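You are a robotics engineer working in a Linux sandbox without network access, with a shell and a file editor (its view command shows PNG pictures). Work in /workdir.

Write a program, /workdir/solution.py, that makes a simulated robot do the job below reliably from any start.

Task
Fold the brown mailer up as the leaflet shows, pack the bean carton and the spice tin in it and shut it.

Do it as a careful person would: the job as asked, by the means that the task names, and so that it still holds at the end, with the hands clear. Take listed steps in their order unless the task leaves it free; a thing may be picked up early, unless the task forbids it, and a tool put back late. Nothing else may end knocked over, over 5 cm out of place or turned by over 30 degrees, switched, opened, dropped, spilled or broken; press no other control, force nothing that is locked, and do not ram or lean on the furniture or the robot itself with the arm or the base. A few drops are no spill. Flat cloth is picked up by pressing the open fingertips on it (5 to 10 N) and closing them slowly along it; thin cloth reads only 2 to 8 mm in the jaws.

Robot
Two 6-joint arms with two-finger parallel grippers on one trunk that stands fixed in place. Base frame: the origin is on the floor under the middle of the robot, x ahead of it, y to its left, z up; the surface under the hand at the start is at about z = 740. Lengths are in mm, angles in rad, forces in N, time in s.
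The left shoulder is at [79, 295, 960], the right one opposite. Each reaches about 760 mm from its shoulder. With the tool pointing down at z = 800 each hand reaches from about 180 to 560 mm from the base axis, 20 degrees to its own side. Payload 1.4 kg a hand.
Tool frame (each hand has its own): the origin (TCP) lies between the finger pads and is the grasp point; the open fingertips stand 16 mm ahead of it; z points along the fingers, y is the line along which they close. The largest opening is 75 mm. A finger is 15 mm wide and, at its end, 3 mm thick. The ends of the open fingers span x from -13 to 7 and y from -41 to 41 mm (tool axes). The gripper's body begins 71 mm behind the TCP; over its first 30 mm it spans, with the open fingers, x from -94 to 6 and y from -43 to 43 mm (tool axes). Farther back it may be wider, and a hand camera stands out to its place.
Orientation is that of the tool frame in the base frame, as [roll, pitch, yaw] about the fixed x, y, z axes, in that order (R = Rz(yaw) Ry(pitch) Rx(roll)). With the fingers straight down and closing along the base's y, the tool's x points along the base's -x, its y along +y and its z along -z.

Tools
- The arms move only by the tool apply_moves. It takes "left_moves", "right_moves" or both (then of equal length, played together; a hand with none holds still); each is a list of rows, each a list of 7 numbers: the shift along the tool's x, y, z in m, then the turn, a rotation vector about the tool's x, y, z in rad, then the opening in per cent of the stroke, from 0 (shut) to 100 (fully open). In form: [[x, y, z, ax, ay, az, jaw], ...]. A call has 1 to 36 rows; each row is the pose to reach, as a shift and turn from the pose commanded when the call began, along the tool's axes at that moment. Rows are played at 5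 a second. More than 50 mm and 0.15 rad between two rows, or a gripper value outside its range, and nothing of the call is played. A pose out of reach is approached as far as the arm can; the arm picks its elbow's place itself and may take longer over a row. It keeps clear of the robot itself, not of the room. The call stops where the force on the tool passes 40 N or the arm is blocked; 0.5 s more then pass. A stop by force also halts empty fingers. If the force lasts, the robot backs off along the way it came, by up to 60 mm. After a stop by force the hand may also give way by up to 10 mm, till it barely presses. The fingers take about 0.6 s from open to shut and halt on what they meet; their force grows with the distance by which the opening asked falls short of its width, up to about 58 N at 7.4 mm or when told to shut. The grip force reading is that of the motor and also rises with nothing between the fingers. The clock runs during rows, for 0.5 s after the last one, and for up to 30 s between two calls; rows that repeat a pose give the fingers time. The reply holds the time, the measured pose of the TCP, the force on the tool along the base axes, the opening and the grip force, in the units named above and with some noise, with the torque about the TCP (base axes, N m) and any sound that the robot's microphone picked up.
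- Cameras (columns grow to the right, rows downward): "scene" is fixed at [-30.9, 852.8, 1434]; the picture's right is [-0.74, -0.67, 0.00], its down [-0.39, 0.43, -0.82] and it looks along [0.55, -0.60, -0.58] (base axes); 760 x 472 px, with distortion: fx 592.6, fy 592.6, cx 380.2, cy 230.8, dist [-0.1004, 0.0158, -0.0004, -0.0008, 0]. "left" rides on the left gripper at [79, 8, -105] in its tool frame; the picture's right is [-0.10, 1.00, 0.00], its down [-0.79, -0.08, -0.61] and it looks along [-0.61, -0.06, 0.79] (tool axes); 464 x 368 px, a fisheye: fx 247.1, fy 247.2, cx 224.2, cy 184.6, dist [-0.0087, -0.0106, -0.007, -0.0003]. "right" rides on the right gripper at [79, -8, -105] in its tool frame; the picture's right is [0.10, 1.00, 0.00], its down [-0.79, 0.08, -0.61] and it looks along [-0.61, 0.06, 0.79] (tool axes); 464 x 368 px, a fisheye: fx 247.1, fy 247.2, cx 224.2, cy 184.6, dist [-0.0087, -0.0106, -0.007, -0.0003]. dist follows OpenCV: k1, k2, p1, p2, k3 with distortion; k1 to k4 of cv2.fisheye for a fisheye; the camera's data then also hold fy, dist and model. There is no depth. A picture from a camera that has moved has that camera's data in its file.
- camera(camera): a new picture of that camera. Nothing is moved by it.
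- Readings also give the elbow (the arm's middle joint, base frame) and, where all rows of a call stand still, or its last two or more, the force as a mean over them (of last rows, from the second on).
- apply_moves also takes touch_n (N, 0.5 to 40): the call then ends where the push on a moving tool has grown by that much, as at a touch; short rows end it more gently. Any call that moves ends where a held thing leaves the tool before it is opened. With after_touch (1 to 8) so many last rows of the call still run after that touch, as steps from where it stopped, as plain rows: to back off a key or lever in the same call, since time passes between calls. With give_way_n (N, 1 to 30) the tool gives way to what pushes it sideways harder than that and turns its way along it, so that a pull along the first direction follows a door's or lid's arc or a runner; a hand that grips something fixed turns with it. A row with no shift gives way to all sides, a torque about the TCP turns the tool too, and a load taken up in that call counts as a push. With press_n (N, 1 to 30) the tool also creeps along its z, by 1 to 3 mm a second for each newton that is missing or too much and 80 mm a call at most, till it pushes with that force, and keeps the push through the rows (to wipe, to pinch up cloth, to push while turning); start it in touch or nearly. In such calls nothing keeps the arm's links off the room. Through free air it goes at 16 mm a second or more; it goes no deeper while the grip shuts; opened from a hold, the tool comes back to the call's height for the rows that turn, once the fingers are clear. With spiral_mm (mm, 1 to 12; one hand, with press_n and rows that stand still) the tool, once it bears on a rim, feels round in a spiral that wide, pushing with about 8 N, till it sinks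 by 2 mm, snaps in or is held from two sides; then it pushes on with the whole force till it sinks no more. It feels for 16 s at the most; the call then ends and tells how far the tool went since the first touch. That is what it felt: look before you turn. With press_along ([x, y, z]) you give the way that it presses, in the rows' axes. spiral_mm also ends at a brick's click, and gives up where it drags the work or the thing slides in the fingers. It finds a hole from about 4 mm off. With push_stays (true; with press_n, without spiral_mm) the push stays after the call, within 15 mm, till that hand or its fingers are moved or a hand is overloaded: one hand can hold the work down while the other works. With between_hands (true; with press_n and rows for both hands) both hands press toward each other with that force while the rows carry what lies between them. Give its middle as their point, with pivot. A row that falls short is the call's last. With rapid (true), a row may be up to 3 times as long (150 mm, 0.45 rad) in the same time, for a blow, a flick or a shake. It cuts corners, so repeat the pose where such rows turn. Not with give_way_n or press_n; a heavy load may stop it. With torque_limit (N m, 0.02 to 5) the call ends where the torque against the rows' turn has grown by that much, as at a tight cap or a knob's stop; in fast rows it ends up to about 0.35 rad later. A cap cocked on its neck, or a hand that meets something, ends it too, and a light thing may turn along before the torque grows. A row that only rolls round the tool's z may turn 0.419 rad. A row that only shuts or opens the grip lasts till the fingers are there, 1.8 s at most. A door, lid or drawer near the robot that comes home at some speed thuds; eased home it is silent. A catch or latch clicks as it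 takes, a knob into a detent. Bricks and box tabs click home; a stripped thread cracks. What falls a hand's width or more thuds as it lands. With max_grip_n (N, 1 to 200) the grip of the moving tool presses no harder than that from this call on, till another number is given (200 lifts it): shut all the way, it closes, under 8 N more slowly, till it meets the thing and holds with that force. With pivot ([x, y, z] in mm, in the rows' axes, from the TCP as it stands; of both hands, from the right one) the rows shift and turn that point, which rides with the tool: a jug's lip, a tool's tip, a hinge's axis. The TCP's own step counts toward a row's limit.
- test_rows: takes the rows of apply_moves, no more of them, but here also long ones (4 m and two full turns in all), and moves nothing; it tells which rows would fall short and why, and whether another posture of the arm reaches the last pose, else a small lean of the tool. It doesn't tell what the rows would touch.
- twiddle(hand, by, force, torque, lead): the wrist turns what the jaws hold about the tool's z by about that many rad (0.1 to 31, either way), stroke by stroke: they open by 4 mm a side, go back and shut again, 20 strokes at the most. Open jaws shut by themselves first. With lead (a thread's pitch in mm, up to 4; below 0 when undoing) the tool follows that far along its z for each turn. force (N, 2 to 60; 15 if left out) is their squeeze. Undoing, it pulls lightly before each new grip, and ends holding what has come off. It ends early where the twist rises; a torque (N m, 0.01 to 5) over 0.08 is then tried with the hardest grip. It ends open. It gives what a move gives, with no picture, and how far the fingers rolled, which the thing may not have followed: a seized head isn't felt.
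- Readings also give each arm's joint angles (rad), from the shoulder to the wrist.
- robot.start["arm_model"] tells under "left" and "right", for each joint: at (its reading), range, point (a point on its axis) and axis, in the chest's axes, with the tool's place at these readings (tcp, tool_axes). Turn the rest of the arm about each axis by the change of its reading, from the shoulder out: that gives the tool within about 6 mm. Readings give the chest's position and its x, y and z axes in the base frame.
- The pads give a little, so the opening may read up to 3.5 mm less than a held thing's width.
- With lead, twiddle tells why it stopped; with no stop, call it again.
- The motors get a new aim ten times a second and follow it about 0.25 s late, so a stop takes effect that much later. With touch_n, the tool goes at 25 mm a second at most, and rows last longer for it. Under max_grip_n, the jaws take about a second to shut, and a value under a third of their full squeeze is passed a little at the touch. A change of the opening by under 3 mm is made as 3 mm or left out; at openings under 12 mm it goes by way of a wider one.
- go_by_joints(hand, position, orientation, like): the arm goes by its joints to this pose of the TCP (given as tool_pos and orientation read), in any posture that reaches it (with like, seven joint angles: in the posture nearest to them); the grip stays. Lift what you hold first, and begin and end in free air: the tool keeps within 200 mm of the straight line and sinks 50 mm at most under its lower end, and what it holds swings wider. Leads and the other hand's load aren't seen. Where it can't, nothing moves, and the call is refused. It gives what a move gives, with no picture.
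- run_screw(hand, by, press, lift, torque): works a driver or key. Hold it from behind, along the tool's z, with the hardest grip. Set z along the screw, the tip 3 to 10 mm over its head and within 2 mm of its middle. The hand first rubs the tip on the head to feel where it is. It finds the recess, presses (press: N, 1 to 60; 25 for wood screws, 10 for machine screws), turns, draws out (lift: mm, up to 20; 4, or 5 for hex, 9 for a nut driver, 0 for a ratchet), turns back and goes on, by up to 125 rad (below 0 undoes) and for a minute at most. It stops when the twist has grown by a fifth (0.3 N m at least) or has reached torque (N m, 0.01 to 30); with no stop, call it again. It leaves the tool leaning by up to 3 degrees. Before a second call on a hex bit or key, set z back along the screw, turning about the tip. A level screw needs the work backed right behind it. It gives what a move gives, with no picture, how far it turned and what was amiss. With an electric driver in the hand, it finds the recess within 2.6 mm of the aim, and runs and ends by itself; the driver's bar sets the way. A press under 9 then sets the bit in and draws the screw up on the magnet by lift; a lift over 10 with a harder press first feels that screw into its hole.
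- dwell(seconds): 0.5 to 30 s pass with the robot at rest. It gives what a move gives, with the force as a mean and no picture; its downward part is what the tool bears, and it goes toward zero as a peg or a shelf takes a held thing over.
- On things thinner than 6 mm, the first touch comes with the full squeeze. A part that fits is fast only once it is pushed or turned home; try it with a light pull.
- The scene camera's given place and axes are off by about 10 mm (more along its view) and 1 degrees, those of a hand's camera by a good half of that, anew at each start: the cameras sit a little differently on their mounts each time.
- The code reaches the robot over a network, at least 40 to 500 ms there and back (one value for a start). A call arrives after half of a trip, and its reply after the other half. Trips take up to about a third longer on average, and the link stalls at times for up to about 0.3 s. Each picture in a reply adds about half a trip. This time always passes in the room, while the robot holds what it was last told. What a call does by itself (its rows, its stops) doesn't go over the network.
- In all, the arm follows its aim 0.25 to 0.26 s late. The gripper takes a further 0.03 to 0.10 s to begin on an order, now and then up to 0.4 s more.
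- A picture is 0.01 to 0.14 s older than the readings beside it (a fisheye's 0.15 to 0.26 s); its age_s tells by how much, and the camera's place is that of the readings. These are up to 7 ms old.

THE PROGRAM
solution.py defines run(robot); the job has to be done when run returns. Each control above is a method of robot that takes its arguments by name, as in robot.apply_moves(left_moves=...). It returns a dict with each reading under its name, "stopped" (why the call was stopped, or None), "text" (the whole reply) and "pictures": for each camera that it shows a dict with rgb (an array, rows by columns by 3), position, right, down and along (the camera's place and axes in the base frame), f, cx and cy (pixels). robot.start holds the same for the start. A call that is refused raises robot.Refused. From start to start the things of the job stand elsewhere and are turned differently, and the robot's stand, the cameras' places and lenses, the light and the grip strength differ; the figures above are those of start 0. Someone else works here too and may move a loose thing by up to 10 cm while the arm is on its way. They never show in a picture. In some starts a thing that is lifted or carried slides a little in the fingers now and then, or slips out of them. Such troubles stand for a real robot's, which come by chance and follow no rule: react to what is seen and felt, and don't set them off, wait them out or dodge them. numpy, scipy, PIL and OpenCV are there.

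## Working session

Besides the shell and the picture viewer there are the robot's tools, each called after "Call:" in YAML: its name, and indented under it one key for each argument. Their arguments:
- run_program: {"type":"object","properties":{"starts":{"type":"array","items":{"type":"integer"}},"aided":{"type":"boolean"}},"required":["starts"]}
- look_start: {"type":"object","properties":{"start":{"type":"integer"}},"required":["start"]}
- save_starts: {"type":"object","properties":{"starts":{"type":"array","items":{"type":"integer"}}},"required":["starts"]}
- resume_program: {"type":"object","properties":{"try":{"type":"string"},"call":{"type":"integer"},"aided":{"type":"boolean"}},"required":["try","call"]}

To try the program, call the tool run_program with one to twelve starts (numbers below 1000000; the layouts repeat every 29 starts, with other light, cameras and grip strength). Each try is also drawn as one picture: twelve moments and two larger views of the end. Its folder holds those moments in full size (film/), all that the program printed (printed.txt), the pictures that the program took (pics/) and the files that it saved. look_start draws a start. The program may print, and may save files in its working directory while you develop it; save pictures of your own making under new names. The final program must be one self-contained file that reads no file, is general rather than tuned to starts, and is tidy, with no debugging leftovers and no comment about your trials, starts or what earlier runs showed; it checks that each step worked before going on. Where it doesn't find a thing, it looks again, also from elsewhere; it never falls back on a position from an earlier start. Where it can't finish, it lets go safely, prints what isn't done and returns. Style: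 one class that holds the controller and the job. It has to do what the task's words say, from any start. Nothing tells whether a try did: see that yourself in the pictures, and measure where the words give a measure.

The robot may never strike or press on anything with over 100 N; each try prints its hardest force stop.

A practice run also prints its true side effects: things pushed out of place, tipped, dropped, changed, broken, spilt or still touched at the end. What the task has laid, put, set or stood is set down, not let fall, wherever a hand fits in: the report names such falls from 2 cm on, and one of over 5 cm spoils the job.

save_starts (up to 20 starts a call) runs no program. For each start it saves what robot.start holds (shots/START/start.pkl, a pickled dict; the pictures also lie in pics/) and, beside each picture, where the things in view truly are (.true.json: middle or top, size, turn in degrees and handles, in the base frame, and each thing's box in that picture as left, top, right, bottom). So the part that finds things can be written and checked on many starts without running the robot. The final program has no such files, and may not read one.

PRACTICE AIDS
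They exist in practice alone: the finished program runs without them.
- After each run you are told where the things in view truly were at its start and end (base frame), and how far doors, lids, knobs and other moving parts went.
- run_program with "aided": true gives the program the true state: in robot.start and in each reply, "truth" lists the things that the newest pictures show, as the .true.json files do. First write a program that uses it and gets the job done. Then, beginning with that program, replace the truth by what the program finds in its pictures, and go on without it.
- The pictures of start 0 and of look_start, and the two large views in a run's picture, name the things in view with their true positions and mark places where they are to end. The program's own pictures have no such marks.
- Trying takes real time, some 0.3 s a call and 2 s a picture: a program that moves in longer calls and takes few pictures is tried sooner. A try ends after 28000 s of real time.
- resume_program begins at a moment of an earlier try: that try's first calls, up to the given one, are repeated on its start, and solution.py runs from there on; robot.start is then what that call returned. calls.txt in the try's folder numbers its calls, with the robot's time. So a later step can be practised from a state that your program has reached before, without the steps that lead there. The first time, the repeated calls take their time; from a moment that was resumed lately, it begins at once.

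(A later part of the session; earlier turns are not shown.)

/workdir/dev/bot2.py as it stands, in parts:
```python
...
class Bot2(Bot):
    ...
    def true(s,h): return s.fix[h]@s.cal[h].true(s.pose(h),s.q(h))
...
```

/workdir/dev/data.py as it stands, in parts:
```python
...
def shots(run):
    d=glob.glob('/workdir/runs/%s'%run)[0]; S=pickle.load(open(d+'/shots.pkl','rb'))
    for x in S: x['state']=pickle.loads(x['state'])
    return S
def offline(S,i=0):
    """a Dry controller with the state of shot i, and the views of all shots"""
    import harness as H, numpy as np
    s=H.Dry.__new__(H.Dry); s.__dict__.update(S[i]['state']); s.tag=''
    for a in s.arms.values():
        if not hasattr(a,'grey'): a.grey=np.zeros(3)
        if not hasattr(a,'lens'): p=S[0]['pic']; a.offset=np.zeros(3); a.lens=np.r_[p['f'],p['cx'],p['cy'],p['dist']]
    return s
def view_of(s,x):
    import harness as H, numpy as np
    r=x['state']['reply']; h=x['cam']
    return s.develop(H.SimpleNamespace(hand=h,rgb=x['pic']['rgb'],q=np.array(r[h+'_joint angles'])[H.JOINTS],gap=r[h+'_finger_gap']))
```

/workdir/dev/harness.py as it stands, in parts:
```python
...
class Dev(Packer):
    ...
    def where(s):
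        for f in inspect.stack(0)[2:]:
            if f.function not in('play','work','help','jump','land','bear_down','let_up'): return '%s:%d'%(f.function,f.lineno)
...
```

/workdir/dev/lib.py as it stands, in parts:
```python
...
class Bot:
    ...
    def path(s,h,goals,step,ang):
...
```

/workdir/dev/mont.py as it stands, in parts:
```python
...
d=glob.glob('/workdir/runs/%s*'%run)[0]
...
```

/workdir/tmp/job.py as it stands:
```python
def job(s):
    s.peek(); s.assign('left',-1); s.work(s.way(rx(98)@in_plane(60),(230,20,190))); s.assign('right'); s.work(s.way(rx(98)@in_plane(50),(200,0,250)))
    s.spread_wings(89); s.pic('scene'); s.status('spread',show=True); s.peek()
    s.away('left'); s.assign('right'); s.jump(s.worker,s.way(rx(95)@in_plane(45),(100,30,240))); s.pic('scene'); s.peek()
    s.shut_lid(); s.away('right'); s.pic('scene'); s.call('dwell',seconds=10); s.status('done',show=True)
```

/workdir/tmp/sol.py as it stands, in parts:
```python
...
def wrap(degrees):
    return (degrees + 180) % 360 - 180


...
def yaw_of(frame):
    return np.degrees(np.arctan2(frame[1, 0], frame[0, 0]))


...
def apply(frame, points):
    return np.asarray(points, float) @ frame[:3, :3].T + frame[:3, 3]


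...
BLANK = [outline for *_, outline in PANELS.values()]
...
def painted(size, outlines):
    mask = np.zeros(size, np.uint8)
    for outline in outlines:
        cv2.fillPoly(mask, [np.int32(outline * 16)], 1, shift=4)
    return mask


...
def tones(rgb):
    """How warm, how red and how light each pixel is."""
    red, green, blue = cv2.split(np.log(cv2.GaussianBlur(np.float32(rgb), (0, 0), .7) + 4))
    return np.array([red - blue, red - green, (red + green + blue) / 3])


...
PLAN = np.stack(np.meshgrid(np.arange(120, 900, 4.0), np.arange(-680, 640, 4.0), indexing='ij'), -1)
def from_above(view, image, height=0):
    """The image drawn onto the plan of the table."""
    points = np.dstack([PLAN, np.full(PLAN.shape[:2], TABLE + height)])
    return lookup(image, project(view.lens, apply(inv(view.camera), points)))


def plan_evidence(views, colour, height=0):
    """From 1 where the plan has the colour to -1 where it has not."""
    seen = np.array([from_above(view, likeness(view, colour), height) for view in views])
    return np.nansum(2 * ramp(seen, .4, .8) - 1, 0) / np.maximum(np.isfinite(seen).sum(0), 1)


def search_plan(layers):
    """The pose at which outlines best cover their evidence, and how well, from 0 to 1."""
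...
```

```bash
cd /workdir; cat src/60_close.py dev/harness.py dev/data.py mk.sh; cat solution.py; ls tmp
```

```text
    # ---- Packing

    def pick(self, item, place):
        """Take an item that lies at the place across its width; gives its pose from the tips."""
        hand = item.hand
        for flip, lean in [(flip, lean) for lean in (0, 8, -8, 16, -16) for flip in (0, 180)]:
            axes = place[:3, :3] @ rz(flip) @ rx(lean) @ aim(0, item.tilt)
            way = Way(axes, place[:3, 3], np.zeros(3), STROKE)
            if self.reaches(hand, way) and self.reaches(hand, shifted(way, 60 * UP)):
                break
        self.jump(hand, shifted(way, 70 * UP))
        self.play({hand: [shifted(way, 40 * UP)]}, hold=2)
        self.land(hand, way)
        self.play({hand: [shifted(way, 3 * UP)]})
        self.play({hand: [shifted(way, 3 * UP)._replace(gap=0)]}, hold=4, max_grip_n=item.squeeze)
        self.play({hand: [shifted(way, 60 * UP)._replace(gap=0)]}, step=12)

    def stow(self, item):
        """Set the item that its hand holds down on the mailer's floor."""
        self.assign(item.hand)
        x, y, yaw = item.berth
        axes = rz(yaw) @ rx(item.lean) @ aim(0, item.tilt)
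        low = 6 + item.size[1] / 2 * cos_sin(abs(item.lean))[1]
        above = [self.way(axes, tip) for tip in
                 (vec(.8 * x, -40, 125), vec(.85 * x, -15, 90), vec(.95 * x, y - 10, 40))]
        self.work(*above, self.way(axes, (x, y, low + 5)), step=15)
        self.work(self.way(axes, (x, y, 6)), step=4, hold=1)
        self.work(self.way(axes, (x, y, 6), gap=item.size[1] + 8), hold=3, max_grip_n=200)
        self.work(*above[::-1], step=15)

    # ---- Shutting

    def hold_front(self, push=18):
        """Hold the mailer down by its front wall with the helping hand."""
        axes = aim(0, 55)
        grip = vec(-20, -61.6, 44)
        self.jump(self.helper, self.way(axes, grip - 110 * axes[:, 2]))
        self.help(self.way(axes, grip - 60 * axes[:, 2], gap=40), self.way(axes, grip), hold=1)
        self.help(self.way(axes, grip, gap=0), hold=3, max_grip_n=40)
        self.settle(self.helper)
        arm = self.arms[self.helper]
        self.help(arm.way._replace(tip=arm.way.tip + arm.shift, force=-push * UP))
        self.pinned = push

    def let_go(self):
        arm = self.arms[self.helper]
        self.pinned = None
        eased = arm.way._replace(tip=arm.way.tip + arm.shift, force=np.zeros(3))
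        self.help(eased)
        self.help(eased._replace(gap=36), hold=2, max_grip_n=200)
        self.help(Way(eased.axes @ ry(15 * (eased.axes[2, 2] > -.45)), eased.tip - 110 * eased.axes[:, 2], eased.force, 36))

    def outside(self, flap, angle, gap, push=1, off=3.5):
        """A way with the front finger's tip at the outer face of a wing or of the tuck."""
        upright = max(0, cos_sin(angle)[0])
        lean = flap.lean * push * upright
        frames = panel_frames({**self.folds, 'lid': self.folds['lid'] + lean, flap.name: angle})
        lid, frame = rx(90 + max(3, self.folds['lid'] + lean)), frames[flap.name]
        return self.way(lid @ in_plane(np.interp(angle, [60, 130], flap.slants)), apply(frame, (*flap.spot, -off)) - lid[:, 2] * gap / 2,
                        flap.push * push * (frame[:3, 2] - .7 * (flap is WING) * upright * frame[:3, 0]), gap)

    def pinching(self, flap, angle):
        """A way with one fingertip on the flap, and the other one behind the lid."""
        frames = panel_frames({**self.folds, 'lid': max(0, self.folds['lid']), flap.name: angle})
        x, y, height = apply(inv(frames['lid']) @ frames[flap.name], (*flap.spot, 0))
        return self.way(frames['lid'][:3, :3] @ in_plane(flap.slants[1]),
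                        apply(frames['lid'], (x, y, height / 2)), gap=height + 3)

    def fold_flap(self, flap, target):
        """Sweep a flap of the lid in with one finger, then pinch it toward the lid with both."""
        clear = self.outside(flap, 0, 0, 0, 25)
        self.work(shifted(clear, -50 * clear.axes[:, 2]), clear)
        for first in range(0,126,24):
            self.work(*[self.outside(flap, a, np.interp(a, [30, 80], [0, 62]), min(1, a / 18))
                    for a in range(0, 126, 12) if first<=a<first+24], step=10, hold=1)
        for angle in np.linspace(130, target, 3):
            self.work(self.pinching(flap, angle), step=5, hold=2)

    def leave_flap(self, flap):
        clear = self.outside(flap, 60, 62, 0, 12)
        self.work(self.outside(flap, 125, 56, .5), hold=2, max_grip_n=200)
        self.work(self.outside(flap, 95, 62, 0), clear, step=12)
        self.work(shifted(clear, -70 * clear.axes[:, 2]))

    def clamp_lid(self):
        """Hold the lid fast with the helping hand, across the hinge of its flat wing."""
        frame = panel_frames(self.folds)['lid']
        clear, near, way = (self.way(frame[:3, :3] @ in_plane(-slant) @ rz(180), apply(frame, (x, y, 0)), gap=50)
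                            for slant, x, y in ((50, -180, 260), (55, -140, 230), (74, -74, 203)))
        self.jump(self.helper, clear)
        self.help(clear, near, way, hold=1)
        self.help(way._replace(gap=0), hold=3, max_grip_n=50)
        self.pinned = .1

    def spreading(self, angle, back=0, push=0):
        """A way with the inner finger at the inner face of the wing's free edge."""
        frames = panel_frames({**self.folds, WING.name: angle})
        axes = aim(120, 68)
        edge = apply(frames[WING.name], (149, 188, 1.5))
        outward = unit(axes[:, 1] * axes[0, 1])
        return self.way(axes, edge + (20 - back) * axes[:, 2] + 25 * outward, push * outward, 50)

    def spread_wings(self, target):
        """Bend both wings outward at once, so that they come to rest square."""
        def both(*poses):
            ways = {}
            for hand, side in zip(HANDS, (-1, 1)):
                self.assign(hand, side)
                ways[hand] = [self.spreading(*p) for p in poses]
            return ways

        for hand, ways in both((45, 60)).items():
            self.jump(hand, ways[0])
        self.play(both((45, 60), (112, 38), (112, 0)), hold=1)
        for angle in (100, 94, target):
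            self.play(both((angle, 0, .5)), step=6, hold=2)
        self.play(both((100, 0), (100, 38), (45, 60)), step=12)

    def cornering(self, lid, tuck, reach=36, ease=0):
        """A way with one fingertip on the tuck and the other one on the lid's back."""
        frames = panel_frames({**self.folds, 'back': 90, 'lid': lid, 'tuck': tuck})
        axes = rx(90 + .35 * max(lid, 10)) @ in_plane(np.interp(lid, [10, 60], [45, 25]))
        front, closing = apply(frames['tuck'], (0, 249.3 + reach, -2.5)), axes[:, 1]
        gap = ease + (apply(inv(frames['lid']), front)[2] + 1.5) / (closing @ frames['lid'][:3, 2])
        return self.way(axes, front - closing * gap / 2, gap=gap)

    def on_lid(self, lid, push=2):
        """A way with the open hand's rear fingertip on the lid, near its front edge."""
        axes = rx(110) @ in_plane(25)
        frame = panel_frames({**self.folds, 'back': 90, 'lid': lid})['lid']
        return self.way(axes, apply(frame, (0, 212, -2)) + axes[:, 1] * 35, -push * UP, 70)

    def shut_lid(self):
        """Bend the tuck in between two fingertips, lead it behind the front wall, press the lid home."""
        lid, tuck = self.folds['lid'], self.folds['tuck']
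        first = self.cornering(lid, tuck, ease=25)
        self.work(shifted(first, 25 * UP), first, step=15)
        for share in (.33, .67, 1):
            self.work(self.cornering(lid + share * (30 - lid), tuck + share * (126 - tuck), ease=25 - 25 * share),
                      step=8, hold=1)
        for angle in (38, 46, 52, 58, 63, 68):
            self.work(self.cornering(angle, 126), step=8, hold=1)
        for angle in (70, 76, 82, 86, 90, 92):
            self.work(self.on_lid(angle), step=6, hold=1)
        self.work(self.on_lid(85, 0), step=4, hold=2)
        self.work(self.on_lid(60, 0), hold=5)
import sys,os,glob,pickle,inspect,copy
sys.path.insert(0,'/workdir/dev')
SRC=''.join(open(f).read()+('' if f.endswith(('30_motion.py',)) or int(os.path.basename(f)[:2])>=30 else '\n\n') for f in sorted(glob.glob('/workdir/src/[0-9]*.py')))
open('sol.py','w').write(SRC)
exec(compile(SRC,'sol.py','exec'))
np.set_printoptions(precision=1,suppress=True,linewidth=160)
import lib,cal,box as BX
np.set_printoptions(precision=0,suppress=True,linewidth=160)
NAMES={'front wall':'front','back wall':'back','lid':'lid','tuck flap':'tuck'}
for s_,S_ in (('right',1),('left',-1)):
    for a_,c_ in (('front ear',)*2,('back ear',)*2,('lid wing','wing'),('outer wall','outer'),('wall top','ridge'),('inner wall','inner')): NAMES[s_+' '+a_]=(c_,S_)
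SHORT={k:(k if isinstance(k,str) else {'front ear':'fear','back ear':'bear','ridge':'top'}.get(k[0],k[0])+'RL'[k[1]<0]) for k in HINGES}
def tfolds(truth): return {NAMES[n]:t['now'] for n,t in truth.items() if n in NAMES}
def tbox(truth): t=truth['brown mailer']; return flat_pose(*t['centre'][:2],t['yaw'])
class Dev(Packer):
    aided=True; verbose=False; clear=True
    def __init__(s,robot):
        Packer.__init__(s,robot); s.n=0; s.truth={}; s.boot(); s.note(robot.start)
    def boot(s): s.states={}; s.shots=[]; s.trace=open('trace.txt','w'); s.warned=set()
    def note(s,r):
        for t in r.get('truth',[]) or []: s.truth[t['name'].replace('brown mailer ','')]=t
    def snap(s):
        d={k:v for k,v in s.__dict__.items() if k not in('robot','states','shots','trace','warned')}; d['reply']={k:v for k,v in s.reply.items() if k!='pictures'}
        s.states[s.n]=pickle.dumps(d)
    def save(s): s.snap(); pickle.dump(s.states,open('states.pkl','wb')); pickle.dump(s.shots,open('shots.pkl','wb')); s.trace.flush()
    def out(s,*a,show=False):
        print(*a,file=s.trace)
        if show or s.verbose: print(*a)
    def call(s,control,**kw):
        s.n+=1; r=Packer.call(s,control,**kw); s.note(r)
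        extra=[l[:130] for l in r['text'].split('\n') if l and not l.startswith(('t:','left_','right_','chest','left joints','right joints','stops so far','left picture','right picture','picture'))]
        if extra and control!='camera': s.out('  [%d]'%s.n,extra,show=True)
        return r
    def where(s):
        for f in inspect.stack(0)[2:]:
            if f.function not in('play','work','help','jump','land','bear_down','let_up'): return '%s:%d'%(f.function,f.lineno)
    def status(s,tag='',hands=None,show=False):
        o='[%d] %s'%(s.n,tag)
        for h in hands or [s.worker]: o+=' %s(%.0f %.0f %.1f) F(%.0f %.0f %.0f)'%(h[0],*s.tip(h),*(s.box[:3,:3].T@s.read_force(h)*s.mirror))+(' g%.1f/%.0f'%(s.read_gap(h),s.reply[h+'_grip_force']) if s.read_gap(h)>1 else '')
        if 'brown mailer' in s.truth:
            m=s.truth['brown mailer']; b=' | %d %d %d %d%s '%(*m['centre'],m['yaw'],' tilt %s'%m['tilt'] if m['tilt'] else ''); o+=b if show or b!=getattr(s,'lastb',0) else ' | '; s.lastb=b
            f=tfolds(s.truth); old=getattr(s,'shown',{}); o+=' '.join('%s=%.0f'%(SHORT[k],a) for k,a in f.items() if abs(a-old.get(k,0))>(1.5 if not show else -1) and (not show or abs(a)>1))
            s.shown={k:a if abs(a-old.get(k,0))>1.5 else old.get(k,0) for k,a in f.items()}
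        s.out(o,show=show)
    def check(s):
        if not(s.clear and 'brown mailer' in s.truth): return
        ang={SHORT[k]:a for k,a in tfolds(s.truth).items()}; M=tbox(s.truth)
        for h in HANDS:
            for m in BX.check(h,inv(M)@s.tool_pose(h),s.read_gap(h)/.75,ang,M,lim=5,q0=s.read_joints(h)).split(' | '):
                if m and not m.startswith(('tip','fing')) and (h,m) not in s.warned: s.warned.add((h,m)); s.out('     !',h,m)
        g=BX.gap(s.tool_pose('left'),s.tool_pose('right'))
        if -500<g<8: s.out('     ! GAP',g)
    def command(s,arm,way):
        r=Packer.command(s,arm,way); s.rec.append((HANDS[arm is s.arms['right']],arm.q.copy(),way.gap,arm.shift)); return r
    def pathcheck(s,f0,qs,M):
        import coll
        f1=tfolds(s.truth) if s.aided else s.folds; worst={}
        ang={SHORT[k]:a for k,a in f0.items()}; moving={SHORT[k] for k in f0 if abs(f0[k]-f1.get(k,0))>6}
        for n,(p,*_) in BX.PAN.items():
            if p in moving: moving.add(n)
        for i,(h,q,gap,sh) in enumerate(s.rec):
            qs[h]=q; G=inv(M)@pose(origin=sh)@forward(s.arms[h],q)[0]
            g=coll.gapq(qs['left'],qs['right'])
            if g<12 and g<worst.get('GAP',(99,))[0]: worst['GAP']=(g,apply(G,TIP))
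            for m in BX.check(h,G,gap/.75,ang,M,lim=4,q0=q).split(' | '):
                if not m or m.startswith(('tip','fing','UNR')) or m.split()[0].split('-')[-1] in moving: continue
                k,v=m.rsplit(' ',1); k=h[0]+' '+k
                if float(v)<worst.get(k,(999,))[0]: worst[k]=(float(v),apply(G,TIP))
        worst={k:v for k,v in worst.items() if (k,round(v[0])) not in getattr(s,'said',())}; s.said=getattr(s,'said',set())|{(k,round(v[0])) for k,v in worst.items()}
        if worst: s.out('     !',' '.join('%s %.0f@%s'%(k,v,str(p.round()).replace('. ',' ').replace('  ',' ')) for k,(v,p) in worst.items()))
    def play(s,ways,**kw):
        s.snap(); s.rec=[]; f0=dict(tfolds(s.truth) if s.aided else s.folds); qs={h:s.arms[h].q for h in HANDS}
        M=tbox(s.truth) if s.aided else s.box
        try: Packer.play(s,ways,**kw)
        finally:
            if inspect.stack(0)[1].function!='land':
                s.status(s.where(),list(ways))
                if s.clear: s.pathcheck(f0,qs,M)
            s.rec=[]
    def jump(s,h,w): s.snap(); s.rec=[]; Packer.jump(s,h,w)
    def land(s,h,w): Packer.land(s,h,w); s.out('   land',h,'%.1f'%s.arms[h].shift[2],s.read_force(h))
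    def picture(s,c):
        s.snap(); s.n+=1; r=s.robot.camera(camera=c); s.note(r); p=r['pictures'][c]
        s.shots.append(dict(n=s.n,cam=c,pic=p,truth=copy.deepcopy(s.truth),state=s.states[s.n-1])); return p
    pic=picture
    def tpark(s,name,h,to):
        t=s.truth[name]; c=vec(*t['centre'][:2],743); rad=np.degrees(np.arctan2(c[1]-(300 if h=='left' else -300),c[0]-60))
        R=aim((t['yaw']-rad+90)%180-90+rad,15); W=lambda p,z,g=None: Way(R,vec(p[0],p[1],z),np.zeros(3),g)
        s.jump(h,W(c,800)); s.play({h:[W(c,790,75),W(c,745)]},hold=2); s.play({h:[W(c,745,0)]},hold=3,max_grip_n=12)
        s.play({h:[W(c,790),W(to,790),W(to,750)]},hold=1); s.play({h:[W(to,744)]},step=4,hold=1); s.play({h:[W(to,744,75)]},hold=2,max_grip_n=200); s.play({h:[W(to,830)]})
    def away(s,h): s.jump(h,Way(aim(20 if h=='right' else -20,0),vec(320,300 if h=='left' else -300,880),np.zeros(3),None))
    def peek(s):
        s.box=s.off@tbox(s.truth); s.folds.update(tfolds(s.truth))
    def old_calibrate(s):
        M=tbox(s.truth); obs={h:[] for h in HANDS}; op={h:[] for h in HANDS}
        cals={h:cal.Cal(lib.Kin(s.robot.start['arm_model'][h]),s.arms[h].mount) for h in HANDS}
        for h,sg in (('left',1),('right',-1)):
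            for p,az,tl in [((330,100,930),-20,-5),((400,60,860),-90,0),((300,20,850),0,10),((420,100,870),20,-15),((350,30,880),-70,-5)]:
                s.jump(h,Way(aim(sg*az,tl),vec(*p)*[1,sg,1]-16*UP,np.zeros(3),None)); s.call('dwell',seconds=.5); pic=s.pic(h)
                C,k,e=cal.fit_flat(pic,inv(lib.camT(pic))@M,wins=(36,24,12,6,3,3)); op[h].append(pic)
                if k>120: obs[h].append((pic,s.read_joints(h),C,cal.flat_info(pic,C)))
            s.jump(h,Way(aim(0,0),vec(300,sg*280,884),np.zeros(3),None))
        s.box,r=cal.bundle(cals,obs,{h:cal.mount_obs(op[h],cals[h].nominal) for h in HANDS},M); s.off=s.box@inv(M)
        for h in HANDS:
            a=s.arms[h]; a.bias=cals[h].dq; a.mount=twist(cals[h].mx)@a.mount; s.settle(h); s.out(h,len(obs[h]),np.degrees(a.bias))
def resume(robot,run,n):
    st=pickle.load(open(glob.glob('/workdir/runs/%s*/states.pkl'%run)[0],'rb')); s=Dev.__new__(Dev); s.__dict__.update(pickle.loads(st[n])); s.robot=robot; s.boot(); return s
def guard(s,f):
    try: f(s)
    except Snag as e: s.out('SNAG',e,show=True); import traceback; print([(x.name,x.lineno) for x in traceback.extract_tb(e.__traceback__)])
    finally: s.status('end',HANDS,show=True); s.save()

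class Dry(Dev):
    """No robot: moves are only checked."""
    aided=False
    def call(s,c,**k): s.n+=1; return dict(stopped=None,text='')
    def snap(s): pass
    def status(s,tag='',*a,**k): s.tag=tag
    def out(s,*a,**k): print(s.tag,*a)
    def tool_pose(s,h): a=s.arms[h]; return pose(origin=a.shift)@forward(a,a.q)[0]
    def read_force(s,h): return np.zeros(3)
    def settle(s,h): pass
    def land(s,h,w): s.play({h:[w]})
    def bear_down(s,h,w,p): s.play({h:[w]}); return p
def dry(run,n,box=None,**folds):
    st=pickle.load(open(glob.glob('/workdir/runs/%s*/states.pkl'%run)[0],'rb')); s=Dry.__new__(Dry); s.__dict__.update(pickle.loads(st[n])); s.tag=''
    s.folds.update(tfolds(s.truth)); s.box=tbox(s.truth) if box is None else flat_pose(*box)
    for k in HINGES:
        if SHORT[k] in folds: s.folds[k]=folds[SHORT[k]]
    return s
def clearance(s,h,way,skip=('base',),parts_skip=('tip',),**ang):
    """min distance hand-panels, (value,what); None if out of reach"""
    import coll
    q=inverse(s.arms[h],way)
    if q is None: return (-99,'unreach'),None
    a={SHORT[k]:v for k,v in s.folds.items()}; a.update(ang); G=inv(s.box)@forward(s.arms[h],q)[0]; C=coll.centres(h,q)
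    parts={k:(apply(G,P),r) for k,(P,r) in BX.handpts((way.gap or 0)/.75).items() if k not in parts_skip}; parts['wrist']=(apply(inv(s.box),C[6:13]),coll.SP[6:13,4]-3)
    o=[((BX.pdist(apply(inv(F),P),BX.PAN[n][3])-r).min(),k+'-'+n) for n,F in BX.panels(a).items() if n not in skip for k,(P,r) in parts.items()]
    o+=[((C[7:,0]-coll.SP[7:,4]).min()-165,'trunk'),(np.degrees(np.abs(s.arms[h].limits.T-q).min())-5,'limit')]
    o+=[((parts[k][0][:,2]-parts[k][1]).min(),k+'-table') for k in ('body','cam','wrist')]
    v=min(o); return (round(v[0]),v[1]),q
import glob,pickle
def shots(run):
    d=glob.glob('/workdir/runs/%s'%run)[0]; S=pickle.load(open(d+'/shots.pkl','rb'))
    for x in S: x['state']=pickle.loads(x['state'])
    return S
def offline(S,i=0):
    """a Dry controller with the state of shot i, and the views of all shots"""
    import harness as H, numpy as np
    s=H.Dry.__new__(H.Dry); s.__dict__.update(S[i]['state']); s.tag=''
    for a in s.arms.values():
        if not hasattr(a,'grey'): a.grey=np.zeros(3)
        if not hasattr(a,'lens'): p=S[0]['pic']; a.offset=np.zeros(3); a.lens=np.r_[p['f'],p['cx'],p['cy'],p['dist']]
    return s
def view_of(s,x):
    import harness as H, numpy as np
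    r=x['state']['reply']; h=x['cam']
    return s.develop(H.SimpleNamespace(hand=h,rgb=x['pic']['rgb'],q=np.array(r[h+'_joint angles'])[H.JOINTS],gap=r[h+'_finger_gap']))
#!/bin/bash
# usage: mk.sh RUN CALL  -> solution.py from tmp/job.py
cd /workdir
(echo "import sys; sys.path.insert(0,'/workdir/dev')"; echo "from harness import *"; cat tmp/job.py; echo "def run(robot): guard(resume(robot,'$1',$2),job)") > solution.py
import sys; sys.path.insert(0,'/workdir/dev')
from harness import *
VIEWS=((310,330,960,0,0),(400,330,1010,0,20),(420,110,1000,-10,20),(330,100,930,-20,-5),(400,60,844,-90,0),(300,20,834,0,10),(420,100,854,20,-15),(350,30,864,-70,-5),(300,250,900,60,0))
def job(s):
    s.clear=False
    s.jump('right',Way(aim(0,0),vec(310,-330,960),np.zeros(3),None))
    for h,sg in (('left',1),('right',-1)):
        for x,y,z,az,tl in VIEWS:
            s.jump(h,Way(aim(sg*az,tl),vec(x,sg*y,z),np.zeros(3),None)); s.call('dwell',seconds=.5); s.pic(h)
        s.jump(h,Way(aim(0,0),vec(310,sg*380,960),np.zeros(3),None))
def run(robot):
    s=Dev(robot)
    try: job(s)
    finally: s.save()
S.npy
a.png
b.png
bias0.npy
bias20.npy
body.pkl
c.png
c1.py
c2.py
c3.py
c4.py
cal.pkl
cal1.pkl
cal1.py
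cal15.pkl
cal16.pkl
cal17.pkl
cal2.py
cal21.pkl
cal24.pkl
cal26.pkl
cal27.pkl
cal3.py
cal34.pkl
cal4.pkl
cal4.py
cal42.pkl
cal7.pkl
collB.pkl
d.py
e.py
fing.py
g.py
job.py
job_back.py
job_front.py
k.py
k2.py
k3.py
k4.py
k5.py
k6.py
k7.py
k8.py
lay.py
m.png
o.py
o1.txt
o2.txt
obs1.pkl
obs15.pkl
obs16.pkl
obs17.pkl
obs21.pkl
obs24.pkl
obs26.pkl
obs27.pkl
obs34.pkl
obs4.pkl
obs42.pkl
obs7.pkl
reach.py
roll1.py
sol.py
t.py
top.py
v1.py
v2.py
v3.py
v4.py
v5.py
v6.py
v7.py
v8.py
v9.py
```

```bash
cd /workdir; cat tmp/v3.py tmp/v9.py; cat dev/mont.py; cat tmp/job_back.py tmp/job_front.py; python3 -c "
import json;d=json.load(open('shots/12/pics/000_scene.true.json'));
for t in (d if isinstance(d,list) else d['things'])[:40]: print(t)
" | cut -c1-220
```

```text
import sys,time; sys.path.insert(0,'/workdir/dev')
from harness import *
from data import *
np.set_printoptions(precision=1,formatter={'float':lambda x:'%4.1f'%x}); W=[]
for st in map(int,sys.argv[1:]):
    S=shots('105_start%d'%st); s=offline(S); M=tbox(S[-1]['truth']); t0=time.time()
    V=[view_of(s,x) for x in S]; ag=s.calibrate(V); sc=fit_edges.last[0]; w=sc[41:].reshape(-1,6); W.append(w)
    e=lambda B:vec(*(B-M)[:2,3],wrap(yaw_of(B)-yaw_of(M)))
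    print('%2d'%st,'%.2f %.2f'%(s.score,ag),e(s.box),'wob %3.0f pri %2.0f'%((w**2).sum(),(sc[:41]**2).sum()),*[np.r_[np.degrees(a.bias),a.lens[0]-247.1] for a in s.arms.values()],'%.1fs'%(time.time()-t0))
    pickle.dump((s.arms,s.box),open('cal%d.pkl'%st,'wb'))
print(np.c_[np.mean(W,0),np.std(W,0)])
import sys,time,warnings; sys.path.insert(0,'/workdir/dev'); warnings.simplefilter('ignore')
from harness import *
from data import *
ims=[]
for st in map(int,sys.argv[1:]):
    S=shots('105_start%d'%st); s=offline(S); s.arms,s.box=pickle.load(open('cal%d.pkl'%st,'rb')); V=[view_of(s,x) for x in S]
    R=np.nanmedian([np.dstack([from_above(v,np.where(np.isnan(likeness(v,'brown')),np.nan,v.rgb[...,c])) for c in (2,1,0)]) for v in V],0)
    e=plan_evidence(V,'brown')
    G=[]
    for v in V:
        L=from_above(v,np.where(v.hidden,np.nan,v.tones[2])); G.append(np.abs(np.gradient(L)[0]))
    g=np.nanmedian(G,0)
    gr=lambda a:np.dstack([np.clip(np.nan_to_num(a),0,255)]*3)
    ims.append(np.vstack([np.nan_to_num(R)[::-1,::-1],gr(e*120+128)[::-1,::-1],gr(g*3000)[::-1,::-1]]).astype(np.uint8))
cv2.imwrite('m.png',np.vstack([np.hstack(ims[i:i+6]) for i in range(0,len(ims),6)]))
import sys,cv2,glob,numpy as np
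# mont.py run pattern scale cols [from] [to]
run,pat,sc,cols=sys.argv[1],sys.argv[2],float(sys.argv[3]),int(sys.argv[4])
d=glob.glob('/workdir/runs/%s*'%run)[0]
fs=sorted(f for p in pat.split(',') for f in glob.glob(d+'/'+p))
a=int(sys.argv[5]) if len(sys.argv)>5 else 0; z=int(sys.argv[6]) if len(sys.argv)>6 else None
fs=fs[a:z]; ims=[]
for f in fs:
    i=cv2.imread(f); i=cv2.resize(i,None,fx=sc,fy=sc,interpolation=cv2.INTER_CUBIC if sc>1 else cv2.INTER_AREA)
    if ('left' in f or 'right' in f) and '/pics/' in f: i=i[::-1,::-1].copy()
    cv2.putText(i,f.split('/')[-1][:-4],(5,18),0,.6,(0,0,255),2); ims.append(i)
H=max(i.shape[0] for i in ims);W=max(i.shape[1] for i in ims)
ims=[cv2.copyMakeBorder(i,0,H-i.shape[0],0,W-i.shape[1],0) for i in ims]
while len(ims)%cols: ims.append(ims[0]*0)
cv2.imwrite('/workdir/tmp/m.png',np.vstack([np.hstack(ims[i:i+cols]) for i in range(0,len(ims),cols)]))
import sys; sys.path.insert(0,'/workdir/dev')
from harness import *
def job(s):
    goal=flat_pose(385,-40,-180)
    for i in range(3):
        turn=wrap(-180-yaw_of(s.box))
        if abs(turn)<4 and norm((goal-s.box)[:2,3])<10: break
        s.slide({'left':(-130,-100),'right':(115,195)},goal); s.peek()
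    assert abs(wrap(-180-yaw_of(s.box)))<10
    s.assign('right')
    s.jump('right',s.way(across(0),(0,320,70)))
    s.jump('left',s.way(across(-55),(0,-50,70)))
    s.pin(across(-55),0,-36,22)
    for i in range(3):
        s.pry(across(0),(0,310.5),(0,-1),(0,61.7),7,1.6,38,.7); s.folds.update(tfolds(s.truth))
        f=s.folds
        if 250*np.sin(np.radians(f['back']))+180*np.sin(np.radians(f['lid']))+61*np.sin(np.radians(f['tuck']))>12: break
    s.raise_back(151)
    s.unpin(20); s.help(s.way(across(-55),(0,-170,40))); s.peek()
def run(robot): guard(resume(robot,'075',39),job)
import sys; sys.path.insert(0,'/workdir/dev')
from harness import *
def job(s):
    goal=flat_pose(385,-40,-180)
    for i in range(3):
        turn=wrap(-180-yaw_of(s.box))
        if abs(turn)<4 and norm((goal-s.box)[:2,3])<10: break
        s.slide((('front ear',-1),('wing',1)),goal); s.peek()
    assert abs(wrap(-180-yaw_of(s.box)))<10
    s.assign('right')
    s.jump('right',s.way(across(0),(0,320,70)))
    s.jump('left',s.way(across(-55),(0,-50,70)))
    s.pin(across(-55),0,-36,22)
    for i in range(3):
        s.pry(across(0),(0,310.5),(0,-1),(0,61.7),7,1.6,38,.7); s.folds.update(tfolds(s.truth))
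        f=s.folds
        if 250*np.sin(np.radians(f['back']))+180*np.sin(np.radians(f['lid']))+61*np.sin(np.radians(f['tuck']))>12: break
    s.raise_back(151)
    s.unpin(20); s.help(s.way(across(-55),(0,-170,40))); s.peek()
    s.folds.update(tfolds(s.truth))
    s.assign('left')
    s.help(s.way(across(30,30),(0,190,170)),s.way(across(10,45),(0,170,280)),s.way(across(0,45),(0,0,280)),s.way(across(0,40),(20,5,150)),s.way(across(0,40),(20,14,50)))
    s.pin(across(0,40),20,14,26)
    for i in range(6):
        s.pry(across(0,20),(22,-129),(0,1),(0,-61.6),15,5.5,30); s.folds.update(tfolds(s.truth))
        if s.folds['front']>5: break
    else: return
    s.raise_front(151)
    s.unpin(100); s.peek()
def run(robot): guard(resume(robot,'075',39),job)
{'name': 'brown mailer', 'centre': [376.0, -12.0, 741.0], 'size': [206.0, 123.0, 3.0], 'yaw': -94.0, 'tilt': 0, 'foot_top_z': [740.0, 743.0], 'box': [302, 287, 419, 403]}
{'name': 'bean carton', 'centre': [499.0, 350.0, 751.0], 'size': [110.0, 55.0, 23.0], 'yaw': -21.0, 'tilt': 0, 'foot_top_z': [740.0, 763.0], 'box': [280, 178, 334, 212]}
{'name': 'brown mailer inside', 'top': [380.0, -13.0, 743.0], 'size': [162.0, 96.0], 'yaw': -94.0}
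{'name': 'spice tin', 'centre': [559.0, -252.0, 749.0], 'size': [76.0, 50.0, 18.0], 'yaw': -167.0, 'tilt': 0, 'foot_top_z': [740.0, 758.0], 'box': [500, 355, 546, 403]}
{'name': 'brown mailer right inner wall', 'centre': [361.0, -223.0, 741.0], 'handles': [[360.0, -249.0, 741.0]], 'moves': 'turns', 'axis': [-1.0, 0.07, 0.0], 'pivot': [364.0, -190.0, 741.0], 'now': 0.0, 'shut_open': [90.
{'name': 'brown mailer right wall top', 'centre': [364.0, -187.0, 741.0], 'moves': 'turns', 'axis': [-1.0, 0.07, 0.0], 'pivot': [364.0, -183.0, 741.0], 'now': 0.0, 'shut_open': [90.0, 0.0], 'box': [389, 398, 442, 432]}
{'name': 'brown mailer right outer wall', 'centre': [367.0, -149.0, 741.0], 'moves': 'turns', 'axis': [-1.0, 0.07, 0.0], 'pivot': [369.0, -115.0, 741.0], 'now': 0.0, 'shut_open': [90.0, 0.0], 'box': [360, 367, 443, 430]}
{'name': 'brown mailer right front ear', 'centre': [273.0, -133.0, 741.0], 'handles': [[276.0, -155.0, 741.0]], 'moves': 'turns', 'axis': [-1.0, 0.07, 0.0], 'pivot': [273.0, -105.0, 741.0], 'now': -0.0, 'shut_open': [90.
{'name': 'brown mailer left inner wall', 'centre': [391.0, 199.0, 741.0], 'handles': [[393.0, 225.0, 741.0]], 'moves': 'turns', 'axis': [1.0, -0.07, 0.0], 'pivot': [389.0, 165.0, 741.0], 'now': 0.0, 'shut_open': [90.0, 0
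{'name': 'brown mailer right back ear', 'centre': [461.0, -146.0, 741.0], 'handles': [[456.0, -168.0, 741.0]], 'moves': 'turns', 'axis': [-1.0, 0.07, 0.0], 'pivot': [465.0, -119.0, 741.0], 'now': 0.0, 'shut_open': [90.0,
{'name': 'brown mailer left wall top', 'centre': [388.0, 162.0, 741.0], 'moves': 'turns', 'axis': [1.0, -0.07, 0.0], 'pivot': [388.0, 159.0, 741.0], 'now': 0.0, 'shut_open': [90.0, 0.0], 'box': [285, 263, 337, 292]}
{'name': 'brown mailer left front ear', 'centre': [291.0, 122.0, 741.0], 'handles': [[297.0, 143.0, 741.0]], 'moves': 'turns', 'axis': [1.0, -0.07, 0.0], 'pivot': [287.0, 94.0, 741.0], 'now': -0.0, 'shut_open': [90.0, 0.
```

View /workdir/start0/pics/000_scene.png

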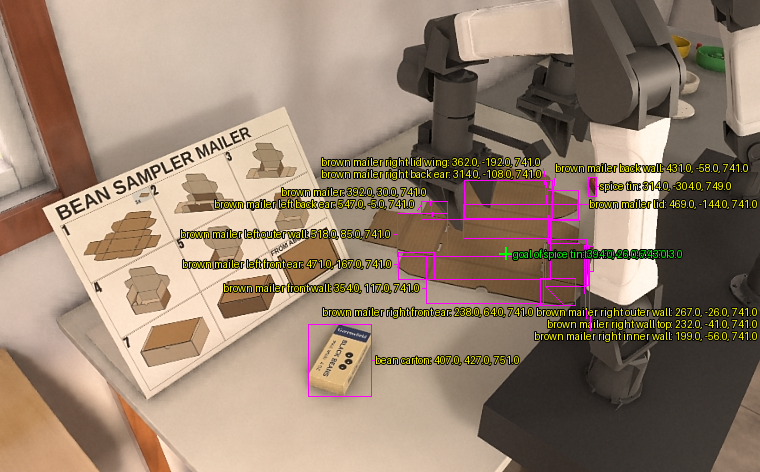

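```bash
cd /workdir/tmp; cat > v10.py <<'E'
import sys,time,warnings; sys.path.insert(0,'/workdir/dev'); warnings.simplefilter('ignore')
from harness import *
from data import *
ims=[]
def rect(x0,x1,w): return np.array([(x1,w/2),(x0,w/2),(x0,-w/2),(x1,-w/2)])
for st in map(int,sys.argv[1:]):
    S=shots('105_start%d'%st); s=offline(S); s.arms,s.box=pickle.load(open('cal%d.pkl'%st,'rb')); V=[view_of(s,x) for x in S]
    T=S[-1]['truth']
    R=np.nanmedian([np.dstack([from_above(v,np.where(v.hidden,np.nan,v.rgb[...,c])) for c in (2,1,0)]) for v in V],0)
    er=plan_evidence(V,'red',18); ec=plan_evidence(V,'cream',23); eb=plan_evidence(V,'blue',23); ea=plan_evidence(V,'carton',23)
    t0=time.time()
    P,sc=search_plan([(er,[rect(-38,38,50)])]); t=T.get('spice tin')
    o='%2d tin %.2f '%(st,sc)+(str(np.r_[P[:2,3]-t['centre'][:2],(yaw_of(P)-t['yaw']+90)%180-90]) if t else 'unseen')
    P,sc=search_plan([(ea,[rect(-55,55,55)]),(eb,[rect(35,55,55)])]); t=T.get('bean carton')
    o+=' carton %.2f '%(sc)+(str(np.r_[P[:2,3]-t['centre'][:2],wrap(yaw_of(P)-t['yaw'])]) if t else 'unseen')
    print(o,'%.1f'%(time.time()-t0))
    ims.append(np.vstack([np.nan_to_num(R)[::-1,::-1],(np.dstack([eb,ec,er])*120+128)[::-1,::-1]]).astype(np.uint8))
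cv2.imwrite('m.png',np.vstack([np.hstack(ims[i:i+4]) for i in range(0,len(ims),4)]))
E
python3 v10.py 1 4 34 7 42 15 17 21 24 26 27 16
```

```text
 1 tin 0.88 [-3.  1.  9.] carton 0.62 [  -5.   -5. -179.] 0.9
 4 tin 0.85 [-5.  9.  8.] carton 0.67 [  -1.   -2. -179.] 0.7
34 tin 0.88 [-4. 11.  3.] carton 0.72 [  -3.   -2. -174.] 0.7
 7 tin 0.88 [-5.  0.  4.] carton 0.56 [ -3.  -7. 173.] 0.7
42 tin 0.84 [-6.  6.  2.] carton 0.52 [ -1.   0. 176.] 0.7
15 tin 0.87 [-1.  5.  5.] carton 0.69 [  -3.    0. -178.] 0.7
17 tin 0.83 [-6.  3. -6.] carton 0.35 [  -7.   -4. -177.] 0.7
21 tin 0.79 [-4. 10. -5.] carton 0.56 [ -5.  -4. 179.] 0.7
24 tin 0.90 [-3.  6.  3.] carton 0.58 [ -5.  -3. 179.] 0.7
26 tin 0.85 [-7.  7. -4.] carton 0.65 [  -5.    0. -179.] 0.8
27 tin 0.87 [-2.  7.  4.] carton 0.52 [  -2.    0. -180.] 0.7
16 tin 0.90 [-1.  9. -5.] carton 0.30 [ -8.  -5. 179.] 0.7
```

View /workdir/tmp/m.png

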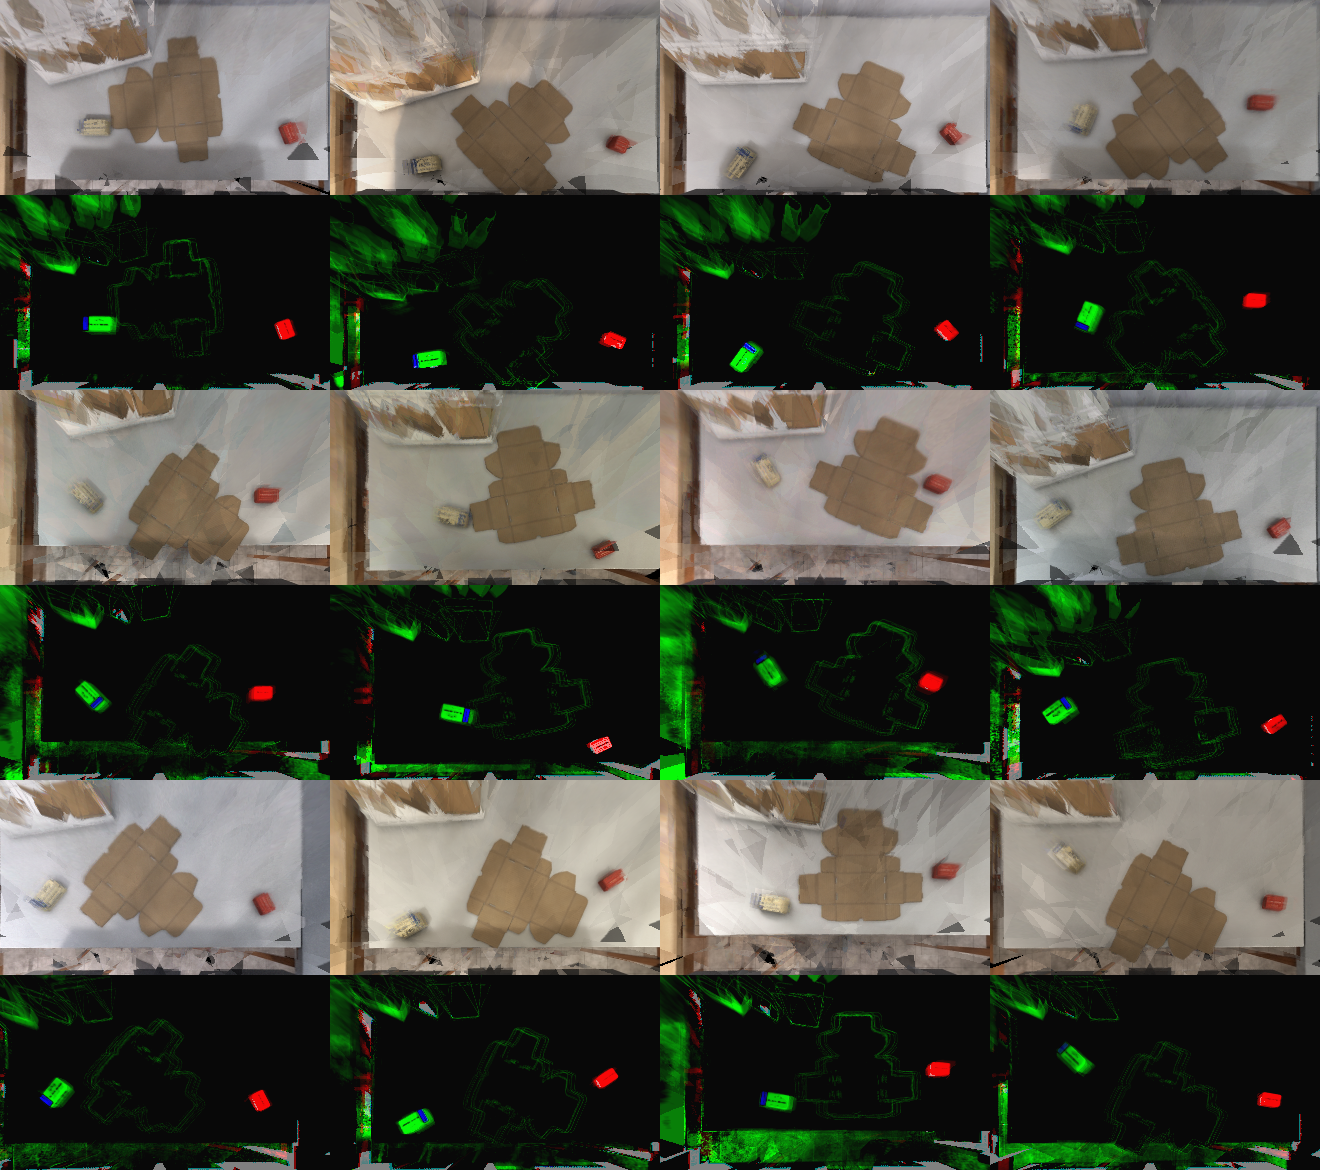

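```bash
cd /workdir/tmp; cat ../dev/box.py | head -70; cat > v11.py <<'E'
import sys,time,warnings; sys.path.insert(0,'/workdir/dev'); warnings.simplefilter('ignore')
from harness import *
from data import *
ims=[]
def cells(points): return (np.asarray(points)[...,:2]-PLAN[0,0])[...,::-1]/4
def disc(r): return cv2.getStructuringElement(cv2.MORPH_ELLIPSE,(2*(r//4)+1,)*2)
for st in map(int,sys.argv[1:]):
    S=shots('105_start%d'%st); s=offline(S); s.arms,s.box=pickle.load(open('cal%d.pkl'%st,'rb')); V=[view_of(s,x) for x in S]
    T=S[-1]['truth']; t0=time.time()
    L=[from_above(v,np.where(v.hidden,np.nan,v.tones[2])) for v in V]
    rough=np.ma.median(np.ma.masked_invalid([np.hypot(*np.gradient(l)) for l in L]),0).filled(1)
    blank=painted(rough.shape,[cells(apply(s.box,np.c_[o,o[:,0]*0])) for o in BLANK])
    smooth=cv2.morphologyEx(np.uint8(rough<.035)|cv2.dilate(blank,disc(12)),cv2.MORPH_OPEN,disc(24))
    lab=cv2.connectedComponents(smooth)[1]; table=lab==np.bincount(lab[blank>0]).argmax()
    edge=PLAN[(table&(blank==0)).mean(1).__gt__(.3).argmax(),0,0]
    print(st,edge,time.time()-t0)
    R=np.nan_to_num(np.nanmedian([np.dstack([from_above(v,np.where(v.hidden,np.nan,v.rgb[...,c])) for c in (2,1,0)]) for v in V],0))
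    R[~table,2]=255; R[~table,:2]*=.6
    ims.append(R[::-1,::-1].astype(np.uint8))
cv2.imwrite('m.png',np.vstack([np.hstack(ims[i:i+4]) for i in range(0,len(ims),4)]))
E
python3 v11.py 1 4 34 7 42 15 17 21 24 26 27 16
```

```text
from coll import *
def mirror(P): return [(-x,y) for x,y in P[::-1]]
def both(P): return P+mirror(P)
# name: parent, point on hinge, axis, outline
PAN={'base':(None,None,None,both([(103.3,-61.6),(103.3,61.6)])),
 'front':('base',(0,-61.6),(-1,0),both([(10,-129),(100,-129),(100,-61.6)])),
 'back':('base',(0,61.7),(1,0),both([(100,61.7),(100,129.6)])),
 'lid':('back',(0,129.6),(1,0),both([(92,129.6),(92,249.3)])),
 'tuck':('lid',(0,249.3),(1,0),both([(86,249.3),(86,292),(81,304),(69,310.5)]))}
SIDE={'fear':('front',100,[(100,-128),(131,-125),(155.5,-112),(155.5,-67),(100,-66)]),
 'bear':('back',100,[(100,66),(155.5,67),(155.5,112),(131,125),(100,128)]),
 'wing':('lid',92,[(92,133),(110,140.5),(122,150),(133,162),(143,175),(149,185),(149,222),(92,243)]),
 'outer':('base',103.3,[(103.3,-62),(171.3,-62),(171.3,62),(103.3,62)]),
 'top':('outer',171.3,[(171.3,-58.5),(178,-58.5),(178,58.5),(171.3,58.5)]),
 'inner':('top',178,[(178,-58.5),(242,-55.7),(242,-45),(245,-42),(245,-23),(242,-20),(242,20),(245,23),(245,42),(242,45),(242,55.7),(178,58.5)])}
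for n,(p,x,P) in SIDE.items():
    for s,sg in (('R',1),('L',-1)): PAN[n+s]=(p+s if p in SIDE else p,(sg*x,0),(0,-sg),P if sg>0 else mirror(P))
def panels(ang):
    F={}
    for n,(p,h,a,P) in PAN.items():
        if p is None: F[n]=T(None,[0,0,1.5]); continue
        R=rv(A(*a,0)*np.radians(ang.get(n,0))); h=A(*h,0); F[n]=F[p]@T(R,h-R@h)
    return F
def pdist(P,poly):
    poly=np.array(poly,float); a=poly; b=np.roll(poly,-1,0); d=b-a; v=P[:,None,:2]-a
    t=np.clip((v*d).sum(-1)/(d*d).sum(-1),0,1); e=np.linalg.norm(v-t[...,None]*d,axis=-1).min(1)
    cr=((a[:,1]>P[:,None,1])!=(b[:,1]>P[:,None,1]))&(P[:,None,0]<a[:,0]+d[:,0]*(P[:,None,1]-a[:,1])/np.where(d[:,1]==0,1e-9,d[:,1]))
    return np.hypot(np.where(cr.sum(1)%2==1,0,e),P[:,2])-1.5
def handpts(jaw):
    g=jaw*.375; out={}; zs=np.arange(16,-57,-3.)
    xi=np.interp(-zs,[-16,-12,0,20,40,55],[3,-3.5,-15,-29,-46,-94]); th=np.interp(-zs,[-16,-11,0,10,20,40,56],[2.8,3.8,5.8,7.3,11,19.3,25])
    P=[(x,s*(g+t),z) for z,x0,t0 in zip(zs,xi,th) for x in np.linspace(x0,6.5,int((6.5-x0)/4)+2) for s in (1,-1) for t in (0,t0)]
    P=np.array(P); out['tip']=(P[P[:,2]>4],0); out['fing']=(P[P[:,2]<=4],0)
    out['body']=(np.array([(x,y,z) for x in np.linspace(-94,6,15) for y in np.linspace(-43,43,13) for z in np.linspace(-71,-101,5) if x in(-94,6) or abs(y)==43 or z in(-71,-101)]),0)
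    out['cam']=(np.array([(x,0,-120) for x in range(0,91,6)]),17); out['mot']=(np.array([(-44,0,z) for z in range(-110,-180,-10)]),30)
    return out
def check(h,G,jaw,ang,M,lim=12,q0=None):
    q,e=K[h].ik(M@G,q0)
    if e>.2: return 'UNREACH %.0f q%s'%(e,np.degrees(q).round(0))
    parts={k:(xf(G,P),r) for k,(P,r) in handpts(jaw).items()}; C=centres(h,q)
    parts['wrist']=(xf(inv(M),C[6:13]),SP[6:13,4]-3); o=[]
    for n,F in panels(ang).items():
        for k,(P,r) in parts.items():
            d=(pdist(xf(inv(F),P),PAN[n][3])-r).min()
            if d<(lim if k not in('tip','fing') else 5) : o.append('%s-%s %.0f'%(k,n,d))
    for k in ('body','cam','wrist'):
        P,r=parts[k]
        if (P[:,2]-r).min()<lim: o.append('%s-table %.0f'%(k,(P[:,2]-r).min()))
        W=xf(M,P); d=(np.hypot(np.maximum(W[:,0]-135,0),np.maximum(np.maximum(885-W[:,2],W[:,2]-925),0))-r).min()
        if d<25: o.append('%s-shelf %.0f'%(k,d))
    xm=(C[7:,0]-SP[7:,4]).min()
    if xm<172: o.append('near-robot %.0f'%xm)
    m=np.degrees(np.minimum(q-K[h].rng[:,0],K[h].rng[:,1]-q))
    if m.min()<10: o.append('J%d lim %.0f'%(m.argmin()+1,m.min()))
    return ' | '.join(o)
from scipy.spatial import cKDTree
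_gap=gap
def gap(L,R,M=np.eye(4),jl=0,jr=0):
    g=_gap(L,R,M)
    if g<-500: return g
    a,b=handpts(jl),handpts(jr)
    for P,r in a.values():
        t=cKDTree(xf(L,P))
        for Q,r2 in b.values(): g=min(g,t.query(xf(R,Q))[0].min()-r-r2-5)
    return round(g)
1 184.0 0.25495314598083496
4 148.0 0.17857003211975098
34 152.0 0.16082763671875
7 184.0 0.1838071346282959
42 284.0 0.16562342643737793
15 184.0 0.16020417213439941
17 284.0 0.15473723411560059
21 144.0 0.16021490097045898
24 236.0 0.1628870964050293
26 236.0 0.15901494026184082
27 288.0 0.15702199935913086
16 236.0 0.1680612564086914
```

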